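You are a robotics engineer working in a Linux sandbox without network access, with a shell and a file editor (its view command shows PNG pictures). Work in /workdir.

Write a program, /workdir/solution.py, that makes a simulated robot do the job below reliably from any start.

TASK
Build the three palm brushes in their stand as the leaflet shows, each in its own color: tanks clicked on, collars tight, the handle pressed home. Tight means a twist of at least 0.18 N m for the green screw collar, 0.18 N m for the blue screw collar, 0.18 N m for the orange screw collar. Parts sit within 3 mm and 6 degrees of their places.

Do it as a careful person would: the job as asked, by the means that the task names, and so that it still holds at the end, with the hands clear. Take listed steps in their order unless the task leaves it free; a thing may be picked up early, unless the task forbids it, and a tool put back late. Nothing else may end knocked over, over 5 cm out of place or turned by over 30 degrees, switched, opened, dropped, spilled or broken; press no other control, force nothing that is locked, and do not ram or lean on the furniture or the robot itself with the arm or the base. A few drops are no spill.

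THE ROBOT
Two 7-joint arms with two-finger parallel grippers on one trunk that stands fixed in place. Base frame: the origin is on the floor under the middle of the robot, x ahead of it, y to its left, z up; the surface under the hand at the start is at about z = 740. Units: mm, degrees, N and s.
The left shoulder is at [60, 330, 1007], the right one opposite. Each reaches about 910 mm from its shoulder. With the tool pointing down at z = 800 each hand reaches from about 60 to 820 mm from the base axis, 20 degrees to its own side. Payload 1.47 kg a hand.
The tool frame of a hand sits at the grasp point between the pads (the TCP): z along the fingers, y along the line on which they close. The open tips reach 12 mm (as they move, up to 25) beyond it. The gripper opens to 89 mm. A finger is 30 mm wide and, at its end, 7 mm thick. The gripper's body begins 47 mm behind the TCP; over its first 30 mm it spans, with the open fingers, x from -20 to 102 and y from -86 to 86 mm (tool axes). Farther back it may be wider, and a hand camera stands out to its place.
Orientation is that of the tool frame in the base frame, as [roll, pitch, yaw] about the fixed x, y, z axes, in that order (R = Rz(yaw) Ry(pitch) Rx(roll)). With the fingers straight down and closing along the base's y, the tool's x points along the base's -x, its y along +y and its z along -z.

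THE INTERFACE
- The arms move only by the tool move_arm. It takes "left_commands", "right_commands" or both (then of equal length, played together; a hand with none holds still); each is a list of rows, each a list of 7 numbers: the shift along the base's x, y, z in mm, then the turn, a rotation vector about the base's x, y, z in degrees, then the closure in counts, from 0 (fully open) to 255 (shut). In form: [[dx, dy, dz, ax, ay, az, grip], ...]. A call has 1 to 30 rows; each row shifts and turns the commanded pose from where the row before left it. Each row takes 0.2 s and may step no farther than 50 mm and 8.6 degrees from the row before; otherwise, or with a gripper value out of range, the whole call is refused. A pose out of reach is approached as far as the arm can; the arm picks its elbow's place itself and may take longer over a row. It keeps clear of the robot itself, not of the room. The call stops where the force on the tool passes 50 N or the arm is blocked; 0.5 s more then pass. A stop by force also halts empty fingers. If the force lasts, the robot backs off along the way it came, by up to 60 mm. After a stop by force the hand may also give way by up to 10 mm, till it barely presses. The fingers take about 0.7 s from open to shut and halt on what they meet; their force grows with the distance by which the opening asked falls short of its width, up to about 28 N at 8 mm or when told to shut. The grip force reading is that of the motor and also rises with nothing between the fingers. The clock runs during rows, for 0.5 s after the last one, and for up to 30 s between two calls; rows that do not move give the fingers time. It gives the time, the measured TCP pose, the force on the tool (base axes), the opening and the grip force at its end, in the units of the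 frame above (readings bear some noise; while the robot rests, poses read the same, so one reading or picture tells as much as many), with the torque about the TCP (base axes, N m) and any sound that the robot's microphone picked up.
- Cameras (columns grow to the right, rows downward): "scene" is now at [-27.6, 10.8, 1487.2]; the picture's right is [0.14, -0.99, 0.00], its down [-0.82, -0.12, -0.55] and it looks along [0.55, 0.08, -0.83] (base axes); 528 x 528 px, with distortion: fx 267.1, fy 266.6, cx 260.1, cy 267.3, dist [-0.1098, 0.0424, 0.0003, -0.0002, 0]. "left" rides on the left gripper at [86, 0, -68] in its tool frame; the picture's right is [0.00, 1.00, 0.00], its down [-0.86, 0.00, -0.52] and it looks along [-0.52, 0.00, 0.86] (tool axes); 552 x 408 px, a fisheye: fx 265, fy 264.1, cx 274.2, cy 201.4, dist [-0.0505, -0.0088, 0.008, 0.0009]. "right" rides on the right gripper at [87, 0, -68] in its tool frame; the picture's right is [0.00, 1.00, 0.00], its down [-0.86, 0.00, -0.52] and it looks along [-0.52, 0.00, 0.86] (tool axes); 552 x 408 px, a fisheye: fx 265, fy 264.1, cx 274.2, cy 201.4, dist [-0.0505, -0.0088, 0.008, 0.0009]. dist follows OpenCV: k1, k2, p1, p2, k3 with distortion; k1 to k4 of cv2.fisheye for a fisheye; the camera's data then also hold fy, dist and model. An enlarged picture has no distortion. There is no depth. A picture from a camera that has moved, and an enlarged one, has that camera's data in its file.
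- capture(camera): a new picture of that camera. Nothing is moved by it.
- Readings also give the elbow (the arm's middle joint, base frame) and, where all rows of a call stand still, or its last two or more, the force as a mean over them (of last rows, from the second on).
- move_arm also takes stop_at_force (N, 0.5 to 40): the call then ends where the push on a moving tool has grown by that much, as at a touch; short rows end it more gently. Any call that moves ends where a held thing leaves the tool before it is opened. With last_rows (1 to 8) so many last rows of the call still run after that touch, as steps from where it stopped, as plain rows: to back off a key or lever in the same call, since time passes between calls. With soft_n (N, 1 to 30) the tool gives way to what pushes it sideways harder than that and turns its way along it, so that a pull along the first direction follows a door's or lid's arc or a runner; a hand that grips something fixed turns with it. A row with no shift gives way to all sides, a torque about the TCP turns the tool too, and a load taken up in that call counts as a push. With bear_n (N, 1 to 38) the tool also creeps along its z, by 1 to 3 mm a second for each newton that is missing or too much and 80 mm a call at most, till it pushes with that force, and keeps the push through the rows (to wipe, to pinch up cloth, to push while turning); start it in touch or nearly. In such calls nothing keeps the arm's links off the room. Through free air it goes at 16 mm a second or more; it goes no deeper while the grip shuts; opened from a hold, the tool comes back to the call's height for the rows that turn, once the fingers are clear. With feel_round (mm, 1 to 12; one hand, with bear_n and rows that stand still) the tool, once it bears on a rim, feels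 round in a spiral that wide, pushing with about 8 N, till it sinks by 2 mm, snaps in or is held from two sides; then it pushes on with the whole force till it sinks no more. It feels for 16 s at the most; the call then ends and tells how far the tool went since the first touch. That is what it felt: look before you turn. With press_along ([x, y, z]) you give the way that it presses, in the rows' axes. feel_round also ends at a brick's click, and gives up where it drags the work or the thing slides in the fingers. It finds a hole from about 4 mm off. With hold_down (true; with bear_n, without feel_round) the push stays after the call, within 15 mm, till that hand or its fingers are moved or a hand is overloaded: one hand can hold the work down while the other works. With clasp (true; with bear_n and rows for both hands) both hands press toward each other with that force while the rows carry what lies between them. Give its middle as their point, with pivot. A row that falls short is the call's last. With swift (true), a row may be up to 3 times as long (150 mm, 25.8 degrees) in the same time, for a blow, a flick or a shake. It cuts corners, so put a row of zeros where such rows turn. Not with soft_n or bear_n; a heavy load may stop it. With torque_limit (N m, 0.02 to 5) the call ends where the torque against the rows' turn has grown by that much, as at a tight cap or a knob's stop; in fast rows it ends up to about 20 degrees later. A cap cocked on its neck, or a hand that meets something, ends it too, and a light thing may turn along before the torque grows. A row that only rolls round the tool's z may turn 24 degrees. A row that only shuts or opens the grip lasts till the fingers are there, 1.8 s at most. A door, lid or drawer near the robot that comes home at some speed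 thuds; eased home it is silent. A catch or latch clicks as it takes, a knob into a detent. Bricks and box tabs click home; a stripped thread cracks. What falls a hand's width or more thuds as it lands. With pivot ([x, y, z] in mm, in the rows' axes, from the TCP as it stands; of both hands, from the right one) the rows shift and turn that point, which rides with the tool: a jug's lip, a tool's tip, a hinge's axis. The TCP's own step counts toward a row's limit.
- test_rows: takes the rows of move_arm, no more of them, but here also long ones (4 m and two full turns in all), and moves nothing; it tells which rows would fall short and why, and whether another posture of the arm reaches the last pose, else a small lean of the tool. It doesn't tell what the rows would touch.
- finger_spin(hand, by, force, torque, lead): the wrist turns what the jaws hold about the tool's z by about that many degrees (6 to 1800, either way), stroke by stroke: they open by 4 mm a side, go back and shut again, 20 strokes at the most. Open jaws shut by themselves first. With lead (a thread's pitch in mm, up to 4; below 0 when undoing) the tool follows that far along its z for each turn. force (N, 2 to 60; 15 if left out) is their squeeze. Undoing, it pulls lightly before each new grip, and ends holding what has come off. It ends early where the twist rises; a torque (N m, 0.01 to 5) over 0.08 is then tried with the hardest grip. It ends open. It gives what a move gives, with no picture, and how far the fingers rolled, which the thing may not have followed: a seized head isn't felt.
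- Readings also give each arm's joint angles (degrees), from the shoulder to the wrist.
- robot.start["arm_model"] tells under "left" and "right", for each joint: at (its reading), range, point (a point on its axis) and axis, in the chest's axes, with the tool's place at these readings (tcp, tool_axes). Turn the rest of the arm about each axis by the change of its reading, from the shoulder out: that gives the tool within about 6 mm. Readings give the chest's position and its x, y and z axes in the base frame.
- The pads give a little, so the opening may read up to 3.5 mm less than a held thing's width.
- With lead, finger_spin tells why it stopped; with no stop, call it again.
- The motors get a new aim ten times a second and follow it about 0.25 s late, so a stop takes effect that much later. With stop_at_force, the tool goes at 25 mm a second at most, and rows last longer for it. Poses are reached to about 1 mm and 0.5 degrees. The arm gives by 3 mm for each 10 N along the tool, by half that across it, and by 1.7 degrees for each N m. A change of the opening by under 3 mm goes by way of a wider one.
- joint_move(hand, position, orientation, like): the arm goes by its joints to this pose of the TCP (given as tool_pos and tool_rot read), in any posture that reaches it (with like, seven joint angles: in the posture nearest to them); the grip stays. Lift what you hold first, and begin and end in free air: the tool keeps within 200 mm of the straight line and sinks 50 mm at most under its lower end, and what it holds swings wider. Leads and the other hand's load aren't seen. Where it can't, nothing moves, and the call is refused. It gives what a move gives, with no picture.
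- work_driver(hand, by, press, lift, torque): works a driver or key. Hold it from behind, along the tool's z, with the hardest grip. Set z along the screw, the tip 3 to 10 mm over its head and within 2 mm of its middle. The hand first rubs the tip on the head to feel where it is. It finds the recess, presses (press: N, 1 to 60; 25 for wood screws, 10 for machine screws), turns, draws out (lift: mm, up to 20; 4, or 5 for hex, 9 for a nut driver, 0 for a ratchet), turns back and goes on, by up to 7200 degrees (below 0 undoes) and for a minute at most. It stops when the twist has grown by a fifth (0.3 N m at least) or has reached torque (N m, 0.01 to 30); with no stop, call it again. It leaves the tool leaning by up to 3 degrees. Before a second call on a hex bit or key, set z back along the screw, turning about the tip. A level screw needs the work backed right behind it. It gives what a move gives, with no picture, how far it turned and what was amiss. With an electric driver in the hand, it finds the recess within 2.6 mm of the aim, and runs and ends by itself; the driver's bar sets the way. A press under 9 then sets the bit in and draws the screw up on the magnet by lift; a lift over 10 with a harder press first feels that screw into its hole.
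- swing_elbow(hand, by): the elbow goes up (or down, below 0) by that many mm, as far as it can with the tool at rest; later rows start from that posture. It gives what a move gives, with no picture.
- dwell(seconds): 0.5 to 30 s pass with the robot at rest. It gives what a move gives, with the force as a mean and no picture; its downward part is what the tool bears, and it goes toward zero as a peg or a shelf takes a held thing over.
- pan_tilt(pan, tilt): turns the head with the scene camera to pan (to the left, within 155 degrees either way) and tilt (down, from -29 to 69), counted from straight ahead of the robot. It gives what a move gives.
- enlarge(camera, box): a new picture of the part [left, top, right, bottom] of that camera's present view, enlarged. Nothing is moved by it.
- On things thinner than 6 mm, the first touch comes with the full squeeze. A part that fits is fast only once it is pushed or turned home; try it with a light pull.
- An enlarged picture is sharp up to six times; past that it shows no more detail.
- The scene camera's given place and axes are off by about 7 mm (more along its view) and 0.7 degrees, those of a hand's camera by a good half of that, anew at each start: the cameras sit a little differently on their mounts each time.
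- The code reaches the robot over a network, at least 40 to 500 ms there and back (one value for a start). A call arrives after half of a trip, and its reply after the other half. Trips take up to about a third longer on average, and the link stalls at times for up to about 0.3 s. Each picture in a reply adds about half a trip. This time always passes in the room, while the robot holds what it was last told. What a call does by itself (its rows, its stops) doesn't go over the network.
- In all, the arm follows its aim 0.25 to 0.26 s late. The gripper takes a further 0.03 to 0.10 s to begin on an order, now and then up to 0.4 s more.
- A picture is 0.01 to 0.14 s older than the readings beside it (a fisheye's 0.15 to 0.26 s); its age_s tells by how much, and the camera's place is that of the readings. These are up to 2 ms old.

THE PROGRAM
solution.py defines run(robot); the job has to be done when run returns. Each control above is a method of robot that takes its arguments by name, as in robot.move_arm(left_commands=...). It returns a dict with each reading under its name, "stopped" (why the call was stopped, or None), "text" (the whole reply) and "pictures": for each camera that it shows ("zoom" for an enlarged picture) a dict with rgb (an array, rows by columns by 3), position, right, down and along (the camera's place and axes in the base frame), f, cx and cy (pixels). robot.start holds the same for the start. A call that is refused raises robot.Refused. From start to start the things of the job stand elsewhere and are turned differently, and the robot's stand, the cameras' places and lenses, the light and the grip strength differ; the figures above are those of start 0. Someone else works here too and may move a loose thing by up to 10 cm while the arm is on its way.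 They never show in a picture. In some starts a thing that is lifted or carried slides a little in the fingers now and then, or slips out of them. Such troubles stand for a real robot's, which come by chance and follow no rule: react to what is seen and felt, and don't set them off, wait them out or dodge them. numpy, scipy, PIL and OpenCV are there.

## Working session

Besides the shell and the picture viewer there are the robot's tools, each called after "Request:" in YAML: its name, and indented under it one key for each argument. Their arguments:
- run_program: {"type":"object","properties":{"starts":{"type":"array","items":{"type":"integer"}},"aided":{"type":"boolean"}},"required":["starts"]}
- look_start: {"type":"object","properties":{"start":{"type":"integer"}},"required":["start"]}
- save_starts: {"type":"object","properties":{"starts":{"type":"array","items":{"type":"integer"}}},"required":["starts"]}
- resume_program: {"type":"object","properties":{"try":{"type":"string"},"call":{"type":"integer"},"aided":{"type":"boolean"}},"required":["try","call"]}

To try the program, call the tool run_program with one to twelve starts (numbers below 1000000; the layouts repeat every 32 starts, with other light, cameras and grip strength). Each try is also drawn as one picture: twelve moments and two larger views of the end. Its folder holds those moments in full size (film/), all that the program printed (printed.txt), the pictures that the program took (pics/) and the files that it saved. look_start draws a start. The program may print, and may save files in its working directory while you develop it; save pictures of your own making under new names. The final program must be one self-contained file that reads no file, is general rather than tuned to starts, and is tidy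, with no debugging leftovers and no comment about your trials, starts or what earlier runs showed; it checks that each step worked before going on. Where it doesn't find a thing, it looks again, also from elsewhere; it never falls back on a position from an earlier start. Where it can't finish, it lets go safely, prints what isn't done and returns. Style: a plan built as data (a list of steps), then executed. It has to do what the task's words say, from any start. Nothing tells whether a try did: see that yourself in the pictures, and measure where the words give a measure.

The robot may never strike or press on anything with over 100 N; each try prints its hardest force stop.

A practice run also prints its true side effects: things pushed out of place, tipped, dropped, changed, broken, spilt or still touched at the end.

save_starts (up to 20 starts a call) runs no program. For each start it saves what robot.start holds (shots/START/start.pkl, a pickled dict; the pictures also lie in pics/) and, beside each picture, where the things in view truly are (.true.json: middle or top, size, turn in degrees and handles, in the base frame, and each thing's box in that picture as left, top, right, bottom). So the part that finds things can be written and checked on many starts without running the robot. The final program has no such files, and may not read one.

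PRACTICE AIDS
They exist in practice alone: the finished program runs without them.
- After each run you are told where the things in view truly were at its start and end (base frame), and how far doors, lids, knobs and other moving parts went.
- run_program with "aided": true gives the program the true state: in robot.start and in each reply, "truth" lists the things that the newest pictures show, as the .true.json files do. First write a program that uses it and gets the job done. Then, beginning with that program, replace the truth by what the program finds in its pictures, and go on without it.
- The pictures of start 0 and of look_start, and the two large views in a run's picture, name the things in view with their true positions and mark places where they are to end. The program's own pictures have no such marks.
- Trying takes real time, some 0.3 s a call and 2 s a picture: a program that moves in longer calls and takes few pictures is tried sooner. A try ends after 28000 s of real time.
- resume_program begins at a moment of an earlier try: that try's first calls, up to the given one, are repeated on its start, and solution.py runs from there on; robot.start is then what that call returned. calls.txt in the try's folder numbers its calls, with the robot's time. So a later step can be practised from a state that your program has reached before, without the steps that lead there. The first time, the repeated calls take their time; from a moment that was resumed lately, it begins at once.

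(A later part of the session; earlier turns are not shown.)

View /workdir/tmp/m.png

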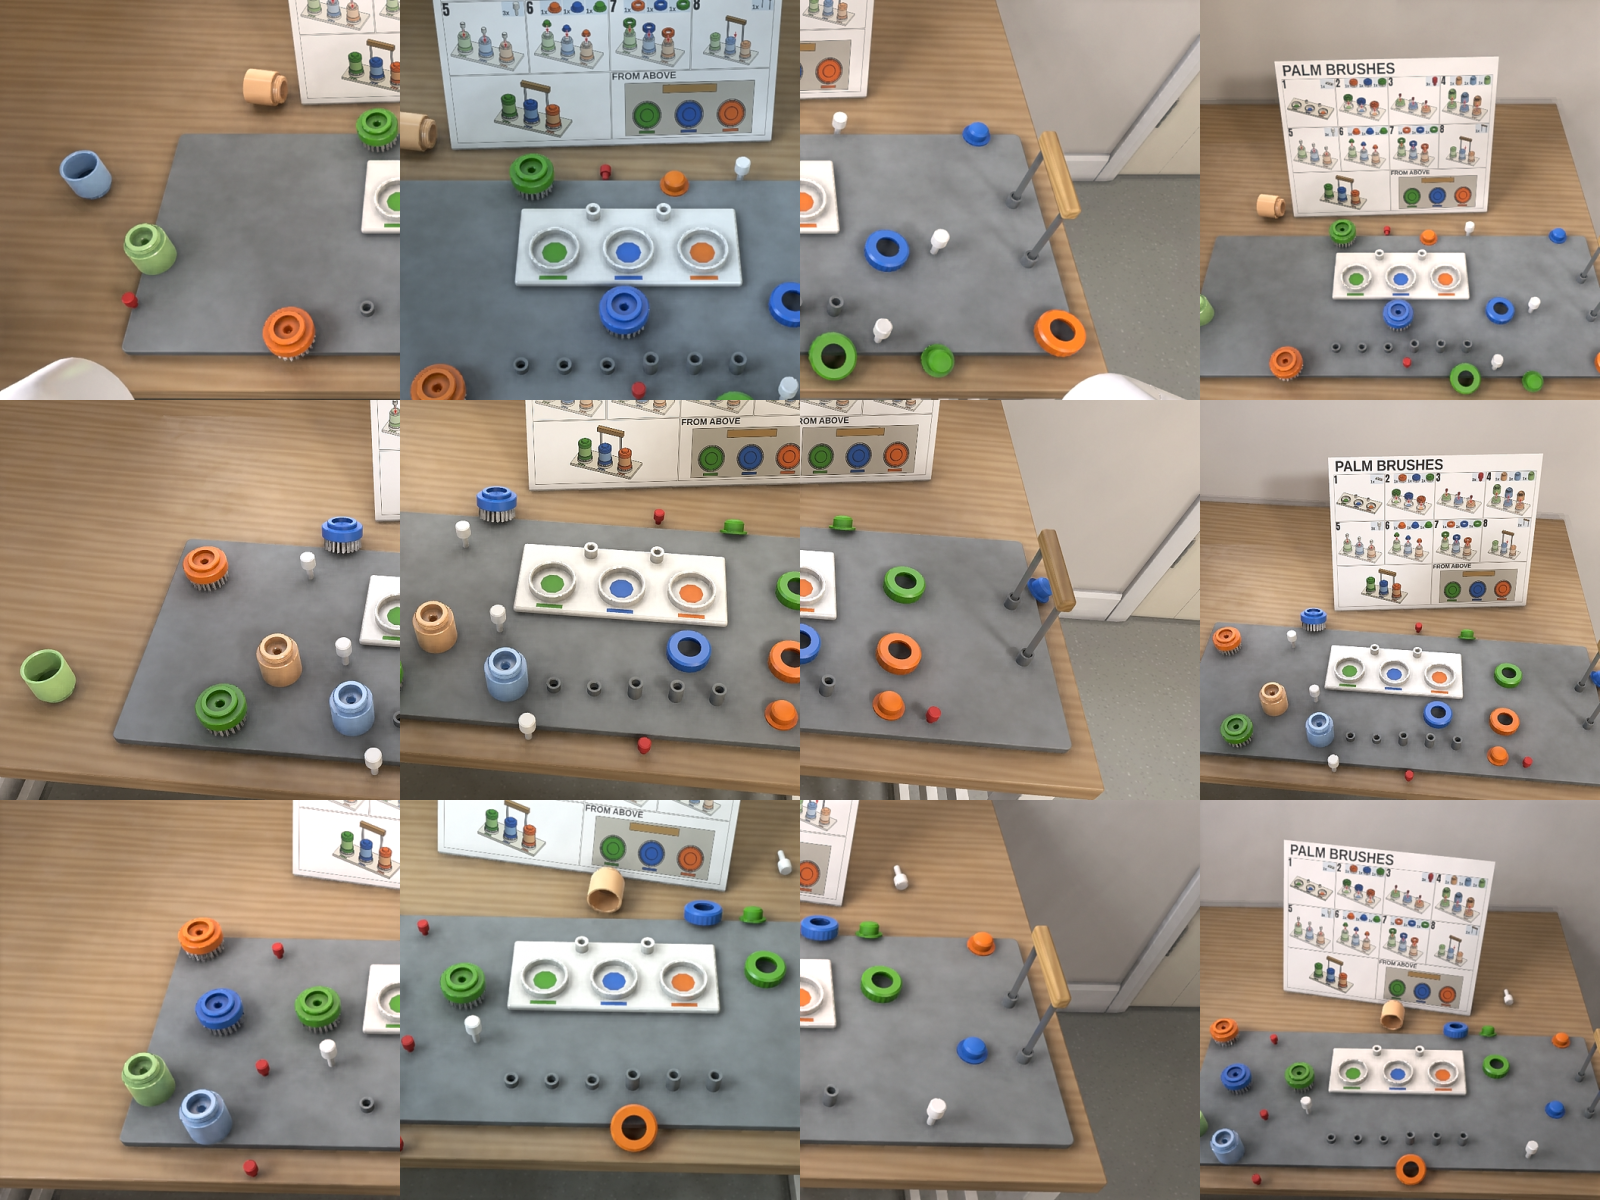

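```bash
cd /workdir && ls -la . src dev tools && cat tools/build.sh && wc -l src/*.py
```

```text
.:
total 76
drwxr-xr-x 10 agent agent  4096 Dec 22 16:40 .
drwxr-xr-x 22 root  root   4096 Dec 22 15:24 ..
drwxr-xr-x  2 agent agent  4096 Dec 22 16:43 dev
drwxr-xr-x  2 agent agent  4096 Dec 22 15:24 pics
drwxr-xr-x 18 agent agent  4096 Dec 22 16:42 runs
drwxr-xr-x 18 agent agent  4096 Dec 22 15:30 shots
-rw-r--r--  1 agent agent 30721 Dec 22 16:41 solution.py
drwxr-xr-x  2 agent agent  4096 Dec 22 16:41 src
drwxr-xr-x  3 agent agent  4096 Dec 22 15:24 start0
drwxr-xr-x  2 agent agent  4096 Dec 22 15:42 tmp
drwxr-xr-x  2 agent agent  4096 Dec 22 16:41 tools

dev:
total 44
drwxr-xr-x  2 agent agent 4096 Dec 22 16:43 .
drwxr-xr-x 10 agent agent 4096 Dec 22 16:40 ..
-rw-r--r--  1 agent agent 4481 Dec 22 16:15 base0.py
-rw-r--r--  1 agent agent 2252 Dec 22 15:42 cal0.py
-rw-r--r--  1 agent agent 1088 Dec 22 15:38 cam0.py
-rw-r--r--  1 agent agent 3047 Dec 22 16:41 collect1.py
-rw-r--r--  1 agent agent 1311 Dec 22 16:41 hook.py
-rw-r--r--  1 agent agent 1115 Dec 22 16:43 lib.py
-rw-r--r--  1 agent agent 2368 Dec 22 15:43 prof0.py
-rw-r--r--  1 agent agent  306 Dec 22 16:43 t.py

src:
total 48
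drwxr-xr-x  2 agent agent  4096 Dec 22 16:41 .
drwxr-xr-x 10 agent agent  4096 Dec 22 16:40 ..
-rw-r--r--  1 agent agent  1135 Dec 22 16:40 a_head.py
-rw-r--r--  1 agent agent  2474 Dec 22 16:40 b_geometry.py
-rw-r--r--  1 agent agent  4729 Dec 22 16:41 d1_camera.py
-rw-r--r--  1 agent agent  4849 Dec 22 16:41 d2_stand.py
-rw-r--r--  1 agent agent  2527 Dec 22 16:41 e_room.py
-rw-r--r--  1 agent agent 10639 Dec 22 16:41 f_arm.py

tools:
total 20
drwxr-xr-x  2 agent agent 4096 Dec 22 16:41 .
drwxr-xr-x 10 agent agent 4096 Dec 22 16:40 ..
-rwxr-xr-x  1 agent agent  242 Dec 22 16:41 build.sh
-rwxr-xr-x  1 agent agent  724 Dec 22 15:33 mont.py
-rw-r--r--  1 agent agent  591 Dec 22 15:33 truth.py
#!/bin/bash
cd /workdir; python3 - "$@" <<'PY'
import sys,glob
s='\n\n'.join(open(f).read() for f in sorted(glob.glob('src/*.py')))
for f in sys.argv[1:]: s+=open(f).read()
compile(s,'solution.py','exec'); open('solution.py','w').write(s)
PY
   34 src/a_head.py
   95 src/b_geometry.py
  104 src/d1_camera.py
   99 src/d2_stand.py
   69 src/e_room.py
  253 src/f_arm.py
  654 total
```

```bash
cd /workdir && cat src/a_head.py src/b_geometry.py src/d1_camera.py src/d2_stand.py
```

```text
"""Build three palm brushes in their stand and press the carrying handle home.

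The head camera surveys the table. Each hand calibrates its own camera on the stand's
color dots and then measures every part, on the table, in its fingers and in its place,
by fitting the part's outline to the picture. Parts that lean, lie or stand on their
head are first set upright. Units: mm, degrees, N, N m.
"""
import itertools
from collections import namedtuple
from functools import cached_property

import cv2
import numpy as np
from numpy.linalg import norm
from scipy.optimize import least_squares
from scipy.spatial.transform import Rotation

COLORS = ("green", "blue", "orange")

# Heights in the base frame.
TABLE_Z = 740.0
BOARD_Z = TABLE_Z + 12
PLATE_Z = BOARD_Z + 10

# The kit, in the stand's frame: origin under the middle seat, x away from the robot.
SEAT_PITCH = 86.0
DOT_AREA = 630.0
PLATE_CENTRE, PLATE_HALF = (12.0, 0.0), (54.0, 130.0)
BOARD_CENTRE, BOARD_HALF = (-38.0, 0.0), (155.0, 385.0)
SOCKET_X, SOCKET_TOP = 48.0, PLATE_Z + 14


class Trouble(Exception):
    """Something did not work out; the step may be tried again."""
# ------------------------------------------------------------------ geometry

UP = np.array([0.0, 0.0, 1.0])


def vec(*values):
    return np.array(values, float)


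def unit(v):
    return v / np.maximum(norm(v, axis=-1, keepdims=True), 1e-9)


def spin(rotvec):
    """Rotation matrix of a rotation vector in degrees."""
    return cv2.Rodrigues(np.radians(np.asarray(rotvec, float)))[0]


def rotvec(matrix):
    return Rotation.from_matrix(matrix).as_rotvec(degrees=True)


def angle(a, b):
    return float(np.degrees(np.arccos(np.clip(unit(a) @ unit(b), -1, 1))))


def swing(a, b):
    """The shortest rotation vector that takes direction a to direction b."""
    axis = np.cross(a, b)
    if norm(axis) < 1e-6:
        axis = np.cross(a, vec(0.6, 0.8, 0))
    return unit(axis) * angle(a, b)


def heading(v):
    return float(np.degrees(np.arctan2(v[1], v[0])))


def level(degrees):
    """The level unit vector with this heading."""
    return vec(np.cos(np.radians(degrees)), np.sin(np.radians(degrees)), 0)


def wrap(degrees):
    return (degrees + 180) % 360 - 180


def downward(yaw, lean=0.0, toward=0.0):
    """Tool axes: fingers down, camera at heading yaw, then the fingers leaned toward a heading."""
    return spin(level(toward - 90) * lean) @ spin(UP * yaw) @ np.diag([1.0, -1.0, -1.0])


def lean_and_yaw(axes):
    """Split tool axes into a level rotation vector and the yaw that precedes it."""
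    lean = swing(-UP, axes[:, 2])
    return lean, heading(spin(-lean) @ axes[:, 0])


class Frame:
    """An origin p and axes R (as columns)."""

    def __init__(self, p, R=None):
        self.p = np.array(p, float)
        self.R = np.eye(3) if R is None else np.array(R, float)

    @classmethod
    def along(cls, p, axis):
        return cls(p, spin(swing(UP, axis)))

    @property
    def axis(self):
        return self.R[:, 2]

    @property
    def yaw(self):
        return heading(self.R[:, 0])

    def out(self, points):
        return np.asarray(points, float) @ self.R.T + self.p

    def into(self, points):
        return (np.asarray(points, float) - self.p) @ self.R

    def shifted(self, by):
        return Frame(self.p + by, self.R)

    def turned(self, by, about):
        turn = spin(by)
        return Frame(about + turn @ (self.p - about), turn @ self.R)

    def inverse(self):
        return Frame(-self.p @ self.R, self.R.T)

    def __matmul__(self, other):
        return Frame(self.out(other.p), self.R @ other.R)
# ------------------------------------------------------------------ cameras

HUES = {"red": 357.0, "orange": 22.0, "green": 100.0, "blue": 217.0}


class View:
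    """An enlarged picture with the true frame of its camera."""

    def __init__(self, picture, camera, gains):
        self.camera = camera
        self.f, self.centre = picture["f"], vec(picture["cx"], picture["cy"])
        self.raw = np.asarray(picture["rgb"])
        self.gains = gains
        self.hidden = np.zeros(self.raw.shape[:2], np.uint8)

    @cached_property
    def rgb(self):
        balanced = self.raw.astype(np.float32) * (self.gains / self.gains.min()).astype(np.float32)
        return cv2.GaussianBlur(np.minimum(balanced / 255, 1), (0, 0), 0.8)

    @cached_property
    def hsv(self):
        return cv2.split(cv2.cvtColor(self.rgb, cv2.COLOR_RGB2HSV))

    def project(self, points):
        local = self.camera.into(points)
        return local[..., :2] / np.maximum(local[..., 2:], 1) * self.f + self.centre

    def rays(self, pixels):
        flat = (np.asarray(pixels, float) - self.centre) / self.f
        return unit(np.concatenate([flat, np.ones_like(flat[..., :1])], axis=-1)) @ self.camera.R.T

    def hit(self, pixels, z):
        """Where the rays of these pixels meet the level z."""
        rays = self.rays(pixels)
        return self.camera.p + rays * (z - self.camera.p[2]) / np.minimum(rays[..., 2:], -1e-3)

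    def scale(self, point):
        """Pixels per mm at a point."""
        return self.f / max(self.camera.into(point)[2], 20)

    def shows(self, pixels, border=3):
        rows, columns = self.hidden.shape
        inside = np.all((pixels >= border) & (pixels <= vec(columns, rows) - 1 - border), axis=-1)
        return inside & (sample(self.hidden, pixels) == 0)

    def hide(self, points, margin=3):
        """Leave out the part of the picture that the hull of these points covers."""
        hull = cv2.convexHull(np.clip(self.project(points), -5000, 5000).astype(np.int32))
        cv2.fillConvexPoly(self.hidden, hull, 255)
        cv2.polylines(self.hidden, [hull], True, 255, 2 * margin + 1)

    def hue_near(self, color, within):
        return np.abs(wrap(self.hsv[0] - HUES[color])) < within


def sample(image, pixels):
    """Bilinear values of an image at pixels of any shape."""
    pixels = np.asarray(pixels, np.float32)
    if pixels.size == 0:
        return np.zeros(pixels.shape[:-1] + image.shape[2:], image.dtype)
    grid = pixels.reshape(len(pixels) if pixels.ndim > 1 else 1, -1, 2)
    values = cv2.remap(image, grid, None, cv2.INTER_LINEAR, borderMode=cv2.BORDER_REPLICATE)
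    return values.reshape(pixels.shape[:-1] + image.shape[2:])


class Eye:
    """A camera, with the correction of its given place and of its color cast."""

    def __init__(self, link, name, lens):
        self.link, self.name, self.lens = link, name, lens
        self.correction = Frame(np.zeros(3))    # in the camera's axes
        self.offset = np.zeros(3)               # in the base's axes
        self.gains = np.ones(3)

    @staticmethod
    def given(picture):
        axes = np.array([picture["right"], picture["down"], picture["along"]]).T
        return Frame(picture["position"], Rotation.from_matrix(axes).as_matrix())

    def pixel(self, local):
        """Where points given in the camera's axes lie in its plain picture."""
        lens = self.lens
        flat = local[:, :2] / np.maximum(local[:, 2:], 1)
        r = np.maximum(norm(flat, axis=1, keepdims=True), 1e-9)
        k = lens.get("dist", np.zeros(4))
        if lens.get("model") == "fisheye":
            a = np.arctan(r)
            flat = flat / r * a * (1 + k[0] * a ** 2 + k[1] * a ** 4 + k[2] * a ** 6 + k[3] * a ** 8)
        else:
            flat = flat * (1 + k[0] * r ** 2 + k[1] * r ** 4)
        return flat * vec(lens["f"], lens.get("fy", lens["f"])) + vec(lens["cx"], lens["cy"])

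    def look(self, camera, point, radius):
        """An enlarged view of what lies within radius of a point, the camera being about here."""
        local = camera.into(point)
        pixels = self.pixel(local + radius * np.array([[1, 0, 0], [-1, 0, 0], [0, 1, 0], [0, -1, 0]]))
        rows, columns = np.shape(self.lens["rgb"])[:2]
        low, high = pixels.min(axis=0), pixels.max(axis=0)
        half = np.clip((high - low).max() / 2, columns / 13, min(rows, columns) / 2)
        middle = np.clip((low + high) / 2, half, vec(columns, rows) - half)
        box = np.r_[middle - half, middle + half].round().astype(int).tolist()
        picture = self.link("enlarge", camera=self.name, box=box)["pictures"]["zoom"]
        return View(picture, self.given(picture).shifted(self.offset) @ self.correction, self.gains)
# ------------------------------------------------------------------ the stand and calibration

Dot = namedtuple("Dot", "centre area rim")


def seat_place(color, order):
    return vec(0, SEAT_PITCH * (1 - order.index(color)), PLATE_Z)


def centre_and_area(rim):
    moments = cv2.moments((rim[:, :2] - rim[0, :2]).astype(np.float32))
    area = max(moments["m00"], 1e-6)
    return rim[0] + vec(moments["m10"] / area, moments["m01"] / area, 0), area


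def dots_in(view, color):
    """Round patches of a color, of the size of a seat's dot, on a pale ground."""
    _, saturation, value = view.hsv
    chroma = saturation * value
    mask = (view.hue_near(color, 25) & (saturation > 0.33)).astype(np.uint8)
    count, labels, stats, _ = cv2.connectedComponentsWithStats(mask)
    for label in range(1, count):
        x, y, w, h, size = stats[label]
        if size < 60 or not view.shows(vec([x, y], [x + w, y + h]), 5).all():
            continue
        window = np.s_[y - 4:y + h + 4, x - 4:x + w + 4]
        patch = (labels[window] == label).astype(np.uint8)
        near = cv2.dilate(patch, np.ones((7, 7), np.uint8))
        middle = (np.median(chroma[window][patch > 0]) + np.median(chroma[window][near == 0])) / 2
        fine = cv2.resize(chroma[window] * near, None, fx=4, fy=4) > middle
        outlines = cv2.findContours(fine.astype(np.uint8), cv2.RETR_EXTERNAL, cv2.CHAIN_APPROX_NONE)[0]
        if not outlines:
            continue
        rim = (max(outlines, key=len)[:, 0] + 0.5) / 4 - 0.5 + (x - 4, y - 4)
        on_plate = view.hit(rim, PLATE_Z)
        centre, area = centre_and_area(on_plate)
        if abs(area / DOT_AREA - 1) < 0.25 and norm(on_plate - centre, axis=1).std() < 1.0:
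            yield Dot(centre, area, rim)


def stand_in(view):
    """The stand's frame and the colors of its seats from left to right, or None."""
    found = [[(color, dot.centre) for dot in dots_in(view, color)] for color in COLORS]
    for triple in itertools.product(*found):
        order, (left, middle, right) = zip(*sorted(triple, key=lambda dot: -dot[1][1]))
        if abs(norm(left - right) - 2 * SEAT_PITCH) < 10 and norm((left + right) / 2 - middle) < 4:
            return Frame(middle * vec(1, 1, 0), spin(UP * (heading(left - right) - 90))), order
    return None


def grey_gains(view, board):
    """Factors for red, green and blue that make the board look grey."""
    grid = lattice(np.linspace(-140, 140, 29), np.linspace(-370, 370, 75), [BOARD_Z])[:, :3]
    grid[:, :2] += BOARD_CENTRE
    grid = grid[np.any(np.abs(grid[:, :2] - PLATE_CENTRE) > vec(*PLATE_HALF) + 20, axis=1)]
    pixels = view.project(board.out(grid))
    colors = sample(view.raw.astype(np.float32), pixels[view.shows(pixels)]) + 1
    return np.median(colors.mean(axis=1, keepdims=True) / colors, axis=0)


def solve_camera(views, stand, order):
    """The correction of a hand camera, and the stand as it then sees it, from views of the dots."""
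    seen = [(view, seat_place(color, order), view.rays(dot.rim) @ view.camera.R)
            for view in views for color in order for dot in dots_in(view, color)
            if norm(dot.centre - stand.out(seat_place(color, order))) < 45]

    def unpack(x):
        return Frame(x[:3], spin(x[3:6])), Frame(x[6:9], spin(UP * x[9]))

    def misses(x):
        correction, frame = unpack(x)
        found = []
        for view, place, rays in seen:
            camera, place = view.camera @ correction, frame.out(place)
            rays = rays @ camera.R.T
            centre, _ = centre_and_area(camera.p + rays * (place[2] + 0.2 - camera.p[2]) / rays[:, 2:])
            found.append((centre - place)[:2] / 0.12)
        return np.r_[np.ravel(found), x[:3] / 4, x[3:6] / 0.5, x[8] / 0.3]

    if len({id(view) for view, _, _ in seen}) < 3 or len(seen) < 8:
        raise Trouble("too few of the stand's dots were seen")
    solved = least_squares(misses, np.r_[np.zeros(6), stand.p, stand.yaw], loss="soft_l1",
                           f_scale=2, diff_step=None, x_scale=1.0, jac=lambda x: slopes(misses, x))
    if np.median(np.abs(solved.fun[:-7])) > 3:
        raise Trouble("the views of the stand do not agree")
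    correction, frame = unpack(solved.x)
    return correction, Frame(frame.p * vec(1, 1, 0), frame.R), solved


def slopes(function, x, step=0.02):
    here = function(x)
    return np.array([(function(x + step * axis) - here) / step for axis in np.eye(len(x))]).T


def solve_offset(tools, cameras):
    """The constant shift between the given places of a hand's camera and its tool's readings."""
    rows = [np.c_[tool.R, np.eye(3)] for tool in tools] + [np.c_[np.zeros((3, 3)), np.eye(3) * 0.3]]
    gaps = [camera.p - tool.p for tool, camera in zip(tools, cameras)] + [np.zeros(3)]
    return -np.linalg.lstsq(np.vstack(rows), np.concatenate(gaps), rcond=None)[0][3:]
```

```bash
cd /workdir && cat src/e_room.py src/f_arm.py
```

```text
# ------------------------------------------------------------------ obstacles


class Block:
    """An obstacle: a box, or a cylinder about z if only radius and half height are given."""

    def __init__(self, frame, half, owner=None):
        self.frame, self.half, self.owner = frame, vec(*half), owner
        self.bound = norm(self.half)

    def distance(self, points):
        local = self.frame.into(points)
        if len(self.half) == 2:
            local = np.stack([np.hypot(local[:, 0], local[:, 1]), local[:, 2]], axis=1)
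        beyond = np.abs(local) - self.half
        return norm(np.maximum(beyond, 0), axis=1) + np.minimum(beyond.max(axis=1), 0)


def clearance(blocks, frame, balls):
    """Least distance between the blocks and balls (x, y, z, radius) given in a frame."""
    points = frame.out(balls[:, :3])
    least = 60.0
    for block in blocks:
        near = norm(points - block.frame.p, axis=1) - balls[:, 3] < block.bound + least
        if near.any():
            least = min(least, (block.distance(points[near]) - balls[near, 3]).min())
    return least


def lattice(xs, ys, zs, radius=0.0):
    return np.array(list(itertools.product(xs, ys, zs, [radius])), float)


PAD_HALF_WIDTH = 13.5
PAD_LENGTH = 38.0
FULL_OPENING = 88.5
CAMERA_IN_TOOL = vec(86.5, 0, -68)
HAND_BODY = np.vstack([
    lattice([-13, 0, 13], np.linspace(-42, 42, 7), [-57], 12),
    lattice([-14, 14], np.linspace(-38, 38, 5), [-75, -95], 17),
    lattice([-15, 15], [-33, 0, 33], [-115, -138], 23),
    lattice([-43], [-8, 8], [-90, -106], 14),
    lattice([0], [0], [-165], 44),
    lattice([0], [-50], [-165], 20),
    lattice([0], [0], [-205, -245], 52),
    lattice([87], [0], [-80], 22),
    lattice([65], [0], [-98], 14),
    lattice([47], [0], [-112], 14),
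])


def tip_reach(opening):
    """How far the finger tips stand beyond the TCP at this opening."""
    return 25.5 - 57 + np.sqrt(57 ** 2 - (opening / 2 - 7.5) ** 2)


def finger_balls(opening):
    y, tip = opening / 2, tip_reach(opening)
    across = np.linspace(-PAD_HALF_WIDTH, PAD_HALF_WIDTH, 7)
    one = np.vstack(
        [lattice(across, [y, y + 7], tip - vec(0, 5, 12, 20, 29, PAD_LENGTH)),
         lattice([-3, 3], [y + 8], tip - vec(15, 23, 31, 39), 5.5),
         lattice([-7, 0, 7], [y + 11], tip - vec(45, 55), 7.5)]
        + [lattice([0], [y + 13 + s], [tip - 48 - s], 9) for s in (7, 14, 21, 28)])
    return np.vstack([one, one * vec(1, -1, 1, 1)])


def hand_balls(opening):
    return np.vstack([finger_balls(opening), HAND_BODY])
# ------------------------------------------------------------------ arms

SHUT = 255
MAX_ROWS = 30


class Link:
    """The connection to the robot; keeps the newest readings and the sounds heard."""

    def __init__(self, robot):
        self.robot = robot
        self.readings = robot.start
        self.sounds = []

    def __call__(self, control, **arguments):
        try:
            reply = getattr(self.robot, control)(**arguments)
        except self.robot.Refused as refusal:
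            raise Trouble(f"{control} was refused: {refusal}") from refusal
        if "left_tool_pos" in reply:
            self.readings = reply
        self.sounds += [line for line in reply["text"].splitlines() if line.startswith("heard")]
        return reply

    def heard(self, *words):
        return any(word in sound for sound in self.sounds for word in words)


class Chain:
    """Kinematics of one arm."""

    def __init__(self, model, chest):
        self.zero = vec(*model["at"])
        self.low, self.high = (np.array(model["range"]) + [8, -8]).T
        self.low[3], self.high[3] = 32, 162     # neither stretched nor folded
        self.points = chest.out(model["point"])
        self.axes = unit(np.array(model["axis"]) @ chest.R.T)
        self.tool = chest @ Frame(model["tcp"], np.array(model["tool_axes"]).T)

    def forward(self, joints):
        """The tool's frame, and a point on and the axis of each joint."""
        R, p = np.eye(3), np.zeros(3)
        points, axes = [], []
        for point, axis, turn in zip(self.points, self.axes, joints - self.zero):
            points.append(p + R @ point)
            axes.append(R @ axis)
            R = R @ spin(axis * turn)
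            p = points[-1] - R @ point
        return Frame(p, R) @ self.tool, np.array(points), np.array(axes)

    def solve(self, joints, goal, rounds=8, elbow=None):
        """The nearest joint angles for a tool frame, or None. elbow fixes the third joint."""
        joints = joints.copy()
        if elbow is not None:
            joints[2] = elbow
        for _ in range(rounds):
            tool, points, axes = self.forward(joints)
            miss = np.r_[(goal.p - tool.p) / 300, cv2.Rodrigues(goal.R @ tool.R.T)[0].ravel()]
            if norm(miss) < 3e-3:
                return joints
            jacobian = np.vstack([np.cross(axes, tool.p - points).T / 300, axes.T])
            if elbow is not None:
                jacobian[:, 2] = 0
            step = jacobian.T @ np.linalg.solve(jacobian @ jacobian.T + 1e-4 * np.eye(6), miss)
            joints += np.degrees(step) * min(1, 0.4 / np.abs(step).max())
        return None

    def allowed(self, joints):
        return joints is not None and bool(np.all((joints > self.low) & (joints < self.high)))

    def follow(self, joints, path):
        """The postures along a path of tool frames, or None if the arm cannot follow it."""
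        low, high = np.minimum(self.low, joints - 2), np.maximum(self.high, joints + 2)
        postures = []
        for goal in path:
            before, joints = joints, self.solve(joints, goal)
            if joints is None or np.any((joints < low) | (joints > high)):
                return None
            if np.abs(joints - before).max() > 40:
                return None
            postures.append(joints)
        return postures

    def easy_posture(self, goal, elbow=10.0):
        """The posture with the elbow up and a little outward for a tool frame, or None."""
        bearing = heading(goal.p - 200 * goal.axis - self.points[0]) * self.axes[0][2]
        joints = vec(bearing - elbow, 20, elbow, 100, 0, 60, 0)
        tool = self.forward(joints)[0]
        twist = lean_and_yaw(goal.R)[1] - lean_and_yaw(tool.R)[1]
        joints[6] = wrap(twist * np.sign(self.forward(joints)[2][6][2]))
        joints = self.solve(joints, goal, rounds=30, elbow=elbow)
        if joints is not None:
            joints[6] = wrap(joints[6])
        return joints if self.allowed(joints) else None

    def limb_balls(self, joints):
        """Balls around the forearm and the wrist."""
        tool, points, _ = self.forward(joints)
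        forearm = np.linspace(points[3], points[4], 7)
        wrist = (points[4] + tool.out([0, 0, -225])) / 2
        return np.c_[np.vstack([forearm, wrist]), np.full(8, 58.0)]


def sweep(start, goal, step, turn, long_way=False):
    """Tool frames from start (left out) to goal, at most step mm and turn degrees apart."""
    (lean0, yaw0), (lean1, yaw1) = lean_and_yaw(start.R), lean_and_yaw(goal.R)
    twist = wrap(yaw1 - yaw0)
    if long_way:
        twist -= np.copysign(360, twist)
    total = np.hypot(twist, norm(lean1 - lean0)) + 0.3 * min(abs(twist), norm(lean1 - lean0))
    count = int(np.ceil(max(norm(goal.p - start.p) / step, total / turn, 1)))
    return [Frame(start.p + s * (goal.p - start.p),
                  spin(lean0 + s * (lean1 - lean0)) @ downward(yaw0 + s * twist))
            for s in np.linspace(0, 1, count + 1)[1:]]


Route = namedtuple("Route", "path posture")


class Arm:
    """One arm with its hand: readings, moves by rows, and routes around obstacles."""

    def __init__(self, link, side):
        self.link, self.side = link, side
        start = link.robot.start
        chest = Frame(start["chest position"], np.array(start["chest axes"]).T)
        self.chain = Chain(start["arm_model"][side], chest)
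        self.shoulder = self.chain.points[0]
        outward = np.sign(self.shoulder[1])
        self.rest = Frame([300, 520 * outward, TABLE_Z + 290], downward(10 * outward))
        self.eye = Eye(link, side, start["pictures"][side])
        self.aim = self.tool
        self.closure = 0
        self.load = None        # the part in the fingers, in the tool's frame

    def reading(self, name):
        return self.link.readings[f"{self.side}_{name}"]

    @property
    def tool(self):
        turn = Rotation.from_euler("xyz", self.reading("tool_rot"), degrees=True)
        return Frame(self.reading("tool_pos"), turn.as_matrix())

    @property
    def joints(self):
        return vec(*self.reading("joint angles"))

    @property
    def opening(self):
        return self.reading("gripper_width")

    @property
    def force(self):
        return vec(*self.reading("contact_force"))

    def bearing(self, point):
        return heading(point - self.shoulder)

    def play(self, path, still=0, **options):
        """Send the tool through these frames, one a row. Gives why it stopped, if it did."""
        path = list(path)
        path += [path[-1] if path else self.aim] * still
        for first in range(0, len(path), MAX_ROWS):
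            rows = []
            for goal in path[first:first + MAX_ROWS]:
                row = np.r_[goal.p - self.aim.p, rotvec(goal.R @ self.aim.R.T)]
                rows.append(row.round(4).tolist() + [self.closure])
                self.aim = goal
            try:
                stopped = self.link("move_arm", **{f"{self.side}_commands": rows}, **options)["stopped"]
            except Trouble:
                self.aim = self.tool
                raise
            if stopped or "bear_n" in options or norm(self.aim.p - self.tool.p) > 12:
                self.aim = self.tool
            if stopped:
                return stopped
        return None

    def move(self, goal, step=20.0, turn=8.0, **options):
        return self.play(sweep(self.aim, goal, step, turn), **options)

    def shift(self, by, **options):
        return self.move(self.aim.shifted(by), **options)

    def trim(self, goal, within=0.4, rounds=4):
        """Work off the small error that a move leaves."""
        for _ in range(rounds):
            miss = goal.p - self.tool.p
            if norm(miss[:2]) < within and abs(miss[2]) < 2 * within:
                return
            self.shift(miss * min(0.8, 3 / norm(miss)), still=1)

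    def set_opening(self, opening):
        """Ask for this opening with the next rows."""
        self.closure = int(np.clip(round(252 - 2.83 * opening), 0, SHUT))

    def open(self, opening):
        self.set_opening(opening)
        self.play([], still=1)
        self.load = None

    def shut(self):
        self.closure = SHUT
        self.play([], still=1)

    def balls(self, opening=None):
        balls = hand_balls(max(self.opening, opening or 0))
        return balls if self.load is None else np.vstack([balls, self.load.balls()])

    def route(self, goal, blocks, opening=None, then=()):
        """A clear way to goal from which the arm can also go through the frames in then."""
        start, balls = self.aim, self.balls(opening)
        ends = [clearance(blocks, end, balls) for end in (start, goal)]
        if ends[1] < 4:
            return None
        top = max(start.p[2], goal.p[2])
        for long_way in (False, True):
            for height in (None, top + 15, top + 50, top + 100, top + 160):
                corners = [start, goal]
                if height is not None:
                    corners[1:1] = [end.shifted(UP * (height - end.p[2])) for end in corners]
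                legs = [(a, b, long_way and (height is None or i == 1))
                        for i, (a, b) in enumerate(zip(corners, corners[1:]))]
                if not all(self.clear_along(leg, blocks, balls, (start, goal), ends) for leg in legs):
                    continue
                path = []
                for a, b, around in legs:
                    path += sweep(a, b, 50, 18, around) + [b]
                postures = self.chain.follow(self.joints, path + list(then))
                if postures is None:
                    break
                limbs = np.vstack([self.chain.limb_balls(q) for q in postures])
                if clearance(blocks, Frame(np.zeros(3)), limbs) > 0:
                    return Route(path[:-1], postures[len(path) - 1])
        return None

    @staticmethod
    def clear_along(leg, blocks, balls, ends, end_gaps):
        """Whether a leg keeps its distance; near the route's ends it may be as close as they are."""
        for frame in sweep(leg[0], leg[1], 20, 12, leg[2]):
            need = min([16] + [gap - 1.5 + 0.1 * norm(frame.p[:2] - end.p[:2])
                               for end, gap in zip(ends, end_gaps)])
            if clearance(blocks, frame, balls) < need:
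                return False
        return True

    def travel(self, route, still=2):
        goal = route.path[-1]
        stopped = self.play(route.path, still=still, swift=True)
        if stopped or norm(self.tool.p - goal.p) > 6:
            self.aim = self.tool
            raise Trouble(f"the {self.side} hand did not arrive: {stopped}")
```

```bash
cd /workdir && cat dev/hook.py dev/lib.py dev/collect1.py; cat tools/truth.py; ls runs; du -sh runs
```

```text
# ---- dev hook
import pickle as _pk, time as _tm, builtins as _bi, traceback as _tb
_T0=_tm.time(); _LINK=[]
def log(*a):
    with open('out.txt','a') as f, np.printoptions(precision=1,suppress=True,linewidth=200):
        l=_LINK[0] if _LINK else None
        _bi.print(f"#{getattr(l,'n',0)} {l.readings['clock'] if l else 0:.0f}s/{_tm.time()-_T0:.0f}",*[round(float(x),2) if isinstance(x,(float,np.floating)) else x for x in a],file=f)
_call=Link.__call__
def _logged(self,control,**k):
    if not _LINK: _LINK.append(self)
    t=_tm.time(); r=_call(self,control,**k); self.n=getattr(self,'n',0)+1
    with open('calls.pkl','ab') as f: _pk.dump(dict(n=self.n,name=control,args=k,dt=_tm.time()-t,t=t-_T0,r={a:b for a,b in r.items() if a!='pictures'}),f)
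    ex=[l for l in r['text'].split('\n') if l.startswith('heard') or 'out of reach' in l]
    if r['stopped'] and 'as was asked' not in r['stopped']: ex.append(r['stopped'])
    if ex: log('   !',ex)
    return r
Link.__call__=_logged
def keep(view,tag,**extra):
    n=_LINK[0].n
    with open('views.pkl','ab') as f:
        _pk.dump(dict(n=n,tag=tag,png=cv2.imencode('.png',view.raw)[1],f=view.f,c=view.centre,p=view.camera.p,R=view.camera.R,gains=view.gains,hidden=cv2.imencode('.png',view.hidden)[1],truth=_LINK[0].readings.get('truth'),**extra),f)
import glob,pickle,sys,time
for _f in sorted(glob.glob('/workdir/src/*.py')): exec(compile(open(_f).read(),_f,'exec'))
np.set_printoptions(precision=1,suppress=True,linewidth=200)
def pk(f):
    out=[]
    with open(f,'rb') as h:
        while True:
            try: out.append(pickle.load(h))
            except EOFError: return out
def views(run,*tags):
    out=[]
    for d in pk(run+'/views.pkl'):
        if tags and not any(d['tag'].startswith(t) for t in tags): continue
        v=View(dict(f=d['f'],cx=d['c'][0],cy=d['c'][1],rgb=cv2.imdecode(d['png'],1)),Frame(d['p'],d['R']),d['gains']); v.hidden=cv2.imdecode(d['hidden'],0); v.d=d; v.run=run; out.append(v)
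    return out
def bgr(v): return np.ascontiguousarray(np.clip(v.raw*(v.gains/v.gains.min()),0,255).astype(np.uint8)[...,::-1])
def label(im,s,y=12):
    cv2.putText(im,s,(3,y),0,.42,(0,0,0),3); cv2.putText(im,s,(3,y),0,.42,(0,255,255),1); return im
def sheet(ims,cols,f='/workdir/tmp/m.png'):
    ims=list(ims); ims+=[np.zeros_like(ims[0])]*(-len(ims)%cols)
    cv2.imwrite(f,np.vstack([np.hstack(ims[i:i+cols]) for i in range(0,len(ims),cols)]))
CAMERA_AXES=np.array([[0,1,0],[-.856,0,-.517],[-.517,0,.856]]).T
def run(robot):
    link=Link(robot); arms={s:Arm(link,s) for s in('left','right')}
    blocks=[Block(Frame([600,0,TABLE_Z+50]),(500,900,80))]
    for a in arms.values():
        r=a.route(a.rest,blocks); log(a.side,a.joints,r and r.posture); a.travel(r,still=0); log(a.joints)
    head=Eye(link,'scene',robot.start['pictures']['scene']); cam=head.given(head.lens)
    v=head.look(cam,vec(530,25,PLATE_Z),240); keep(v,'scene0')
    stand,order=stand_in(v); log(stand.p,stand.yaw,order); head.gains=grey_gains(v,stand); log(head.gains*100)
    for y in(330,-330):
        keep(head.look(cam,stand.out([0,y,PLATE_Z]),240),'scene')
    keep(head.look(cam,stand.out([200,0,PLATE_Z]),420),'scenewide')
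    blocks=[Block(Frame([600,0,TABLE_Z]),(500,900,60)),Block(stand@Frame([-38,-344,817]),(65,12,66)),Block(stand@Frame([300,0,873],spin([0,15,0])),(50,300,140))]
    def look(a,p,rad): return a.eye.look(a.tool@Frame(CAMERA_IN_TOOL,CAMERA_AXES),p,rad)
    T=robot.start['truth']
    for a in arms.values():
        S=stand.out([0,0,PLATE_Z]); tools=[];views=[]; sg=np.sign(a.shoulder[1])
        for yaw,lean,dist in((70*sg,0,250),(0,0,190),(-20*sg,35,260),(-110*sg,0,230)):
            for extra in (0,12,24):
                R=spin(level(a.bearing(S)-90)*extra)@downward(yaw,lean,yaw)
                goal=Frame(S-R@(CAMERA_IN_TOOL+dist*vec(-.36,0,.933)),R); r=a.route(goal,blocks)
                if r: break
            else: log('no route',yaw); continue
            a.travel(r,still=3); log(a.side,extra,a.tool.p-goal.p,a.joints,r.posture-a.joints)
            tools.append(a.tool); views.append(look(a,S,115)); keep(views[-1],'cal',tool=(a.tool.p,a.tool.R),side=a.side)
        a.eye.offset=solve_offset(tools,[v.camera for v in views])
        for v in views: v.camera=v.camera.shifted(a.eye.offset)
        a.eye.gains=np.median([grey_gains(v,stand) for v in views],axis=0)
        for v in views: v.gains=a.eye.gains
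        a.eye.correction,stand,s=solve_camera(views,stand,order); log('CAL',a.side,a.eye.offset,s.x,len(s.fun),np.abs(s.fun[:-7]).mean()*.12,a.eye.gains*100)
        mine=[t for t in T if (t['centre'][1]>0)==(a.side=='left')]
        mine=[t for t in mine if t['tilt']>0 or t['foot_top_z'][0]!=752 or 'tank' in t['name'] or 'plunger' in t['name']]
        while mine:
            t=min(mine,key=lambda t:norm(vec(*t['centre'])-a.tool.p)); mine.remove(t); P=vec(*t['centre']); y0=lean_and_yaw(a.aim.R)[1]
            for extra,dy in itertools.product((0,15,30),(0,45,-45,90,-90,180)):
                R=downward(y0+dy,extra,a.bearing(P)); goal=Frame(P-R@(CAMERA_IN_TOOL+240*vec(-.36,0,.933)),R); r=a.route(goal,blocks)
                if r: break
            else: log('no route',t); continue
            a.travel(r); keep(look(a,P,70),'over',thing=t,tool=(a.tool.p,a.tool.R),side=a.side,stand=(stand.p,stand.R))
            for u in link.robot.capture(camera=a.side)['truth'] if 0 else []: pass
        a.travel(a.route(a.rest,blocks),still=0)
    log('end')
import json,glob,sys
def truth(s):
    T={}
    for f in glob.glob(f'/workdir/shots/{s}/pics/*.true.json'):
        for t in json.load(open(f))['things']:
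            T[(t['name'],tuple(t.get('centre',t.get('top'))))]=t
    return sorted(T.values(),key=lambda t:t['name'].split()[::-1])
if __name__=='__main__':
    for s in sys.argv[1:]:
        T=truth(s)
        xs=[t['centre'][0] for t in T]; ys=[t['centre'][1] for t in T]
        print(s,len(T),'x',min(xs),max(xs),'y',min(ys),max(ys), 'odd:', [(t['name'],t['centre'],t['tilt']) for t in T if t['tilt']>0 or t['foot_top_z'][0]!=752])
002_start0
003_start0
004_start0
005_start0
006_start0
007_start0
008_start0
009_start0
010_start0
011_start0
012_start0
013_start0
014_start0
015_start11
015_start3
015_start8
124M	runs
```

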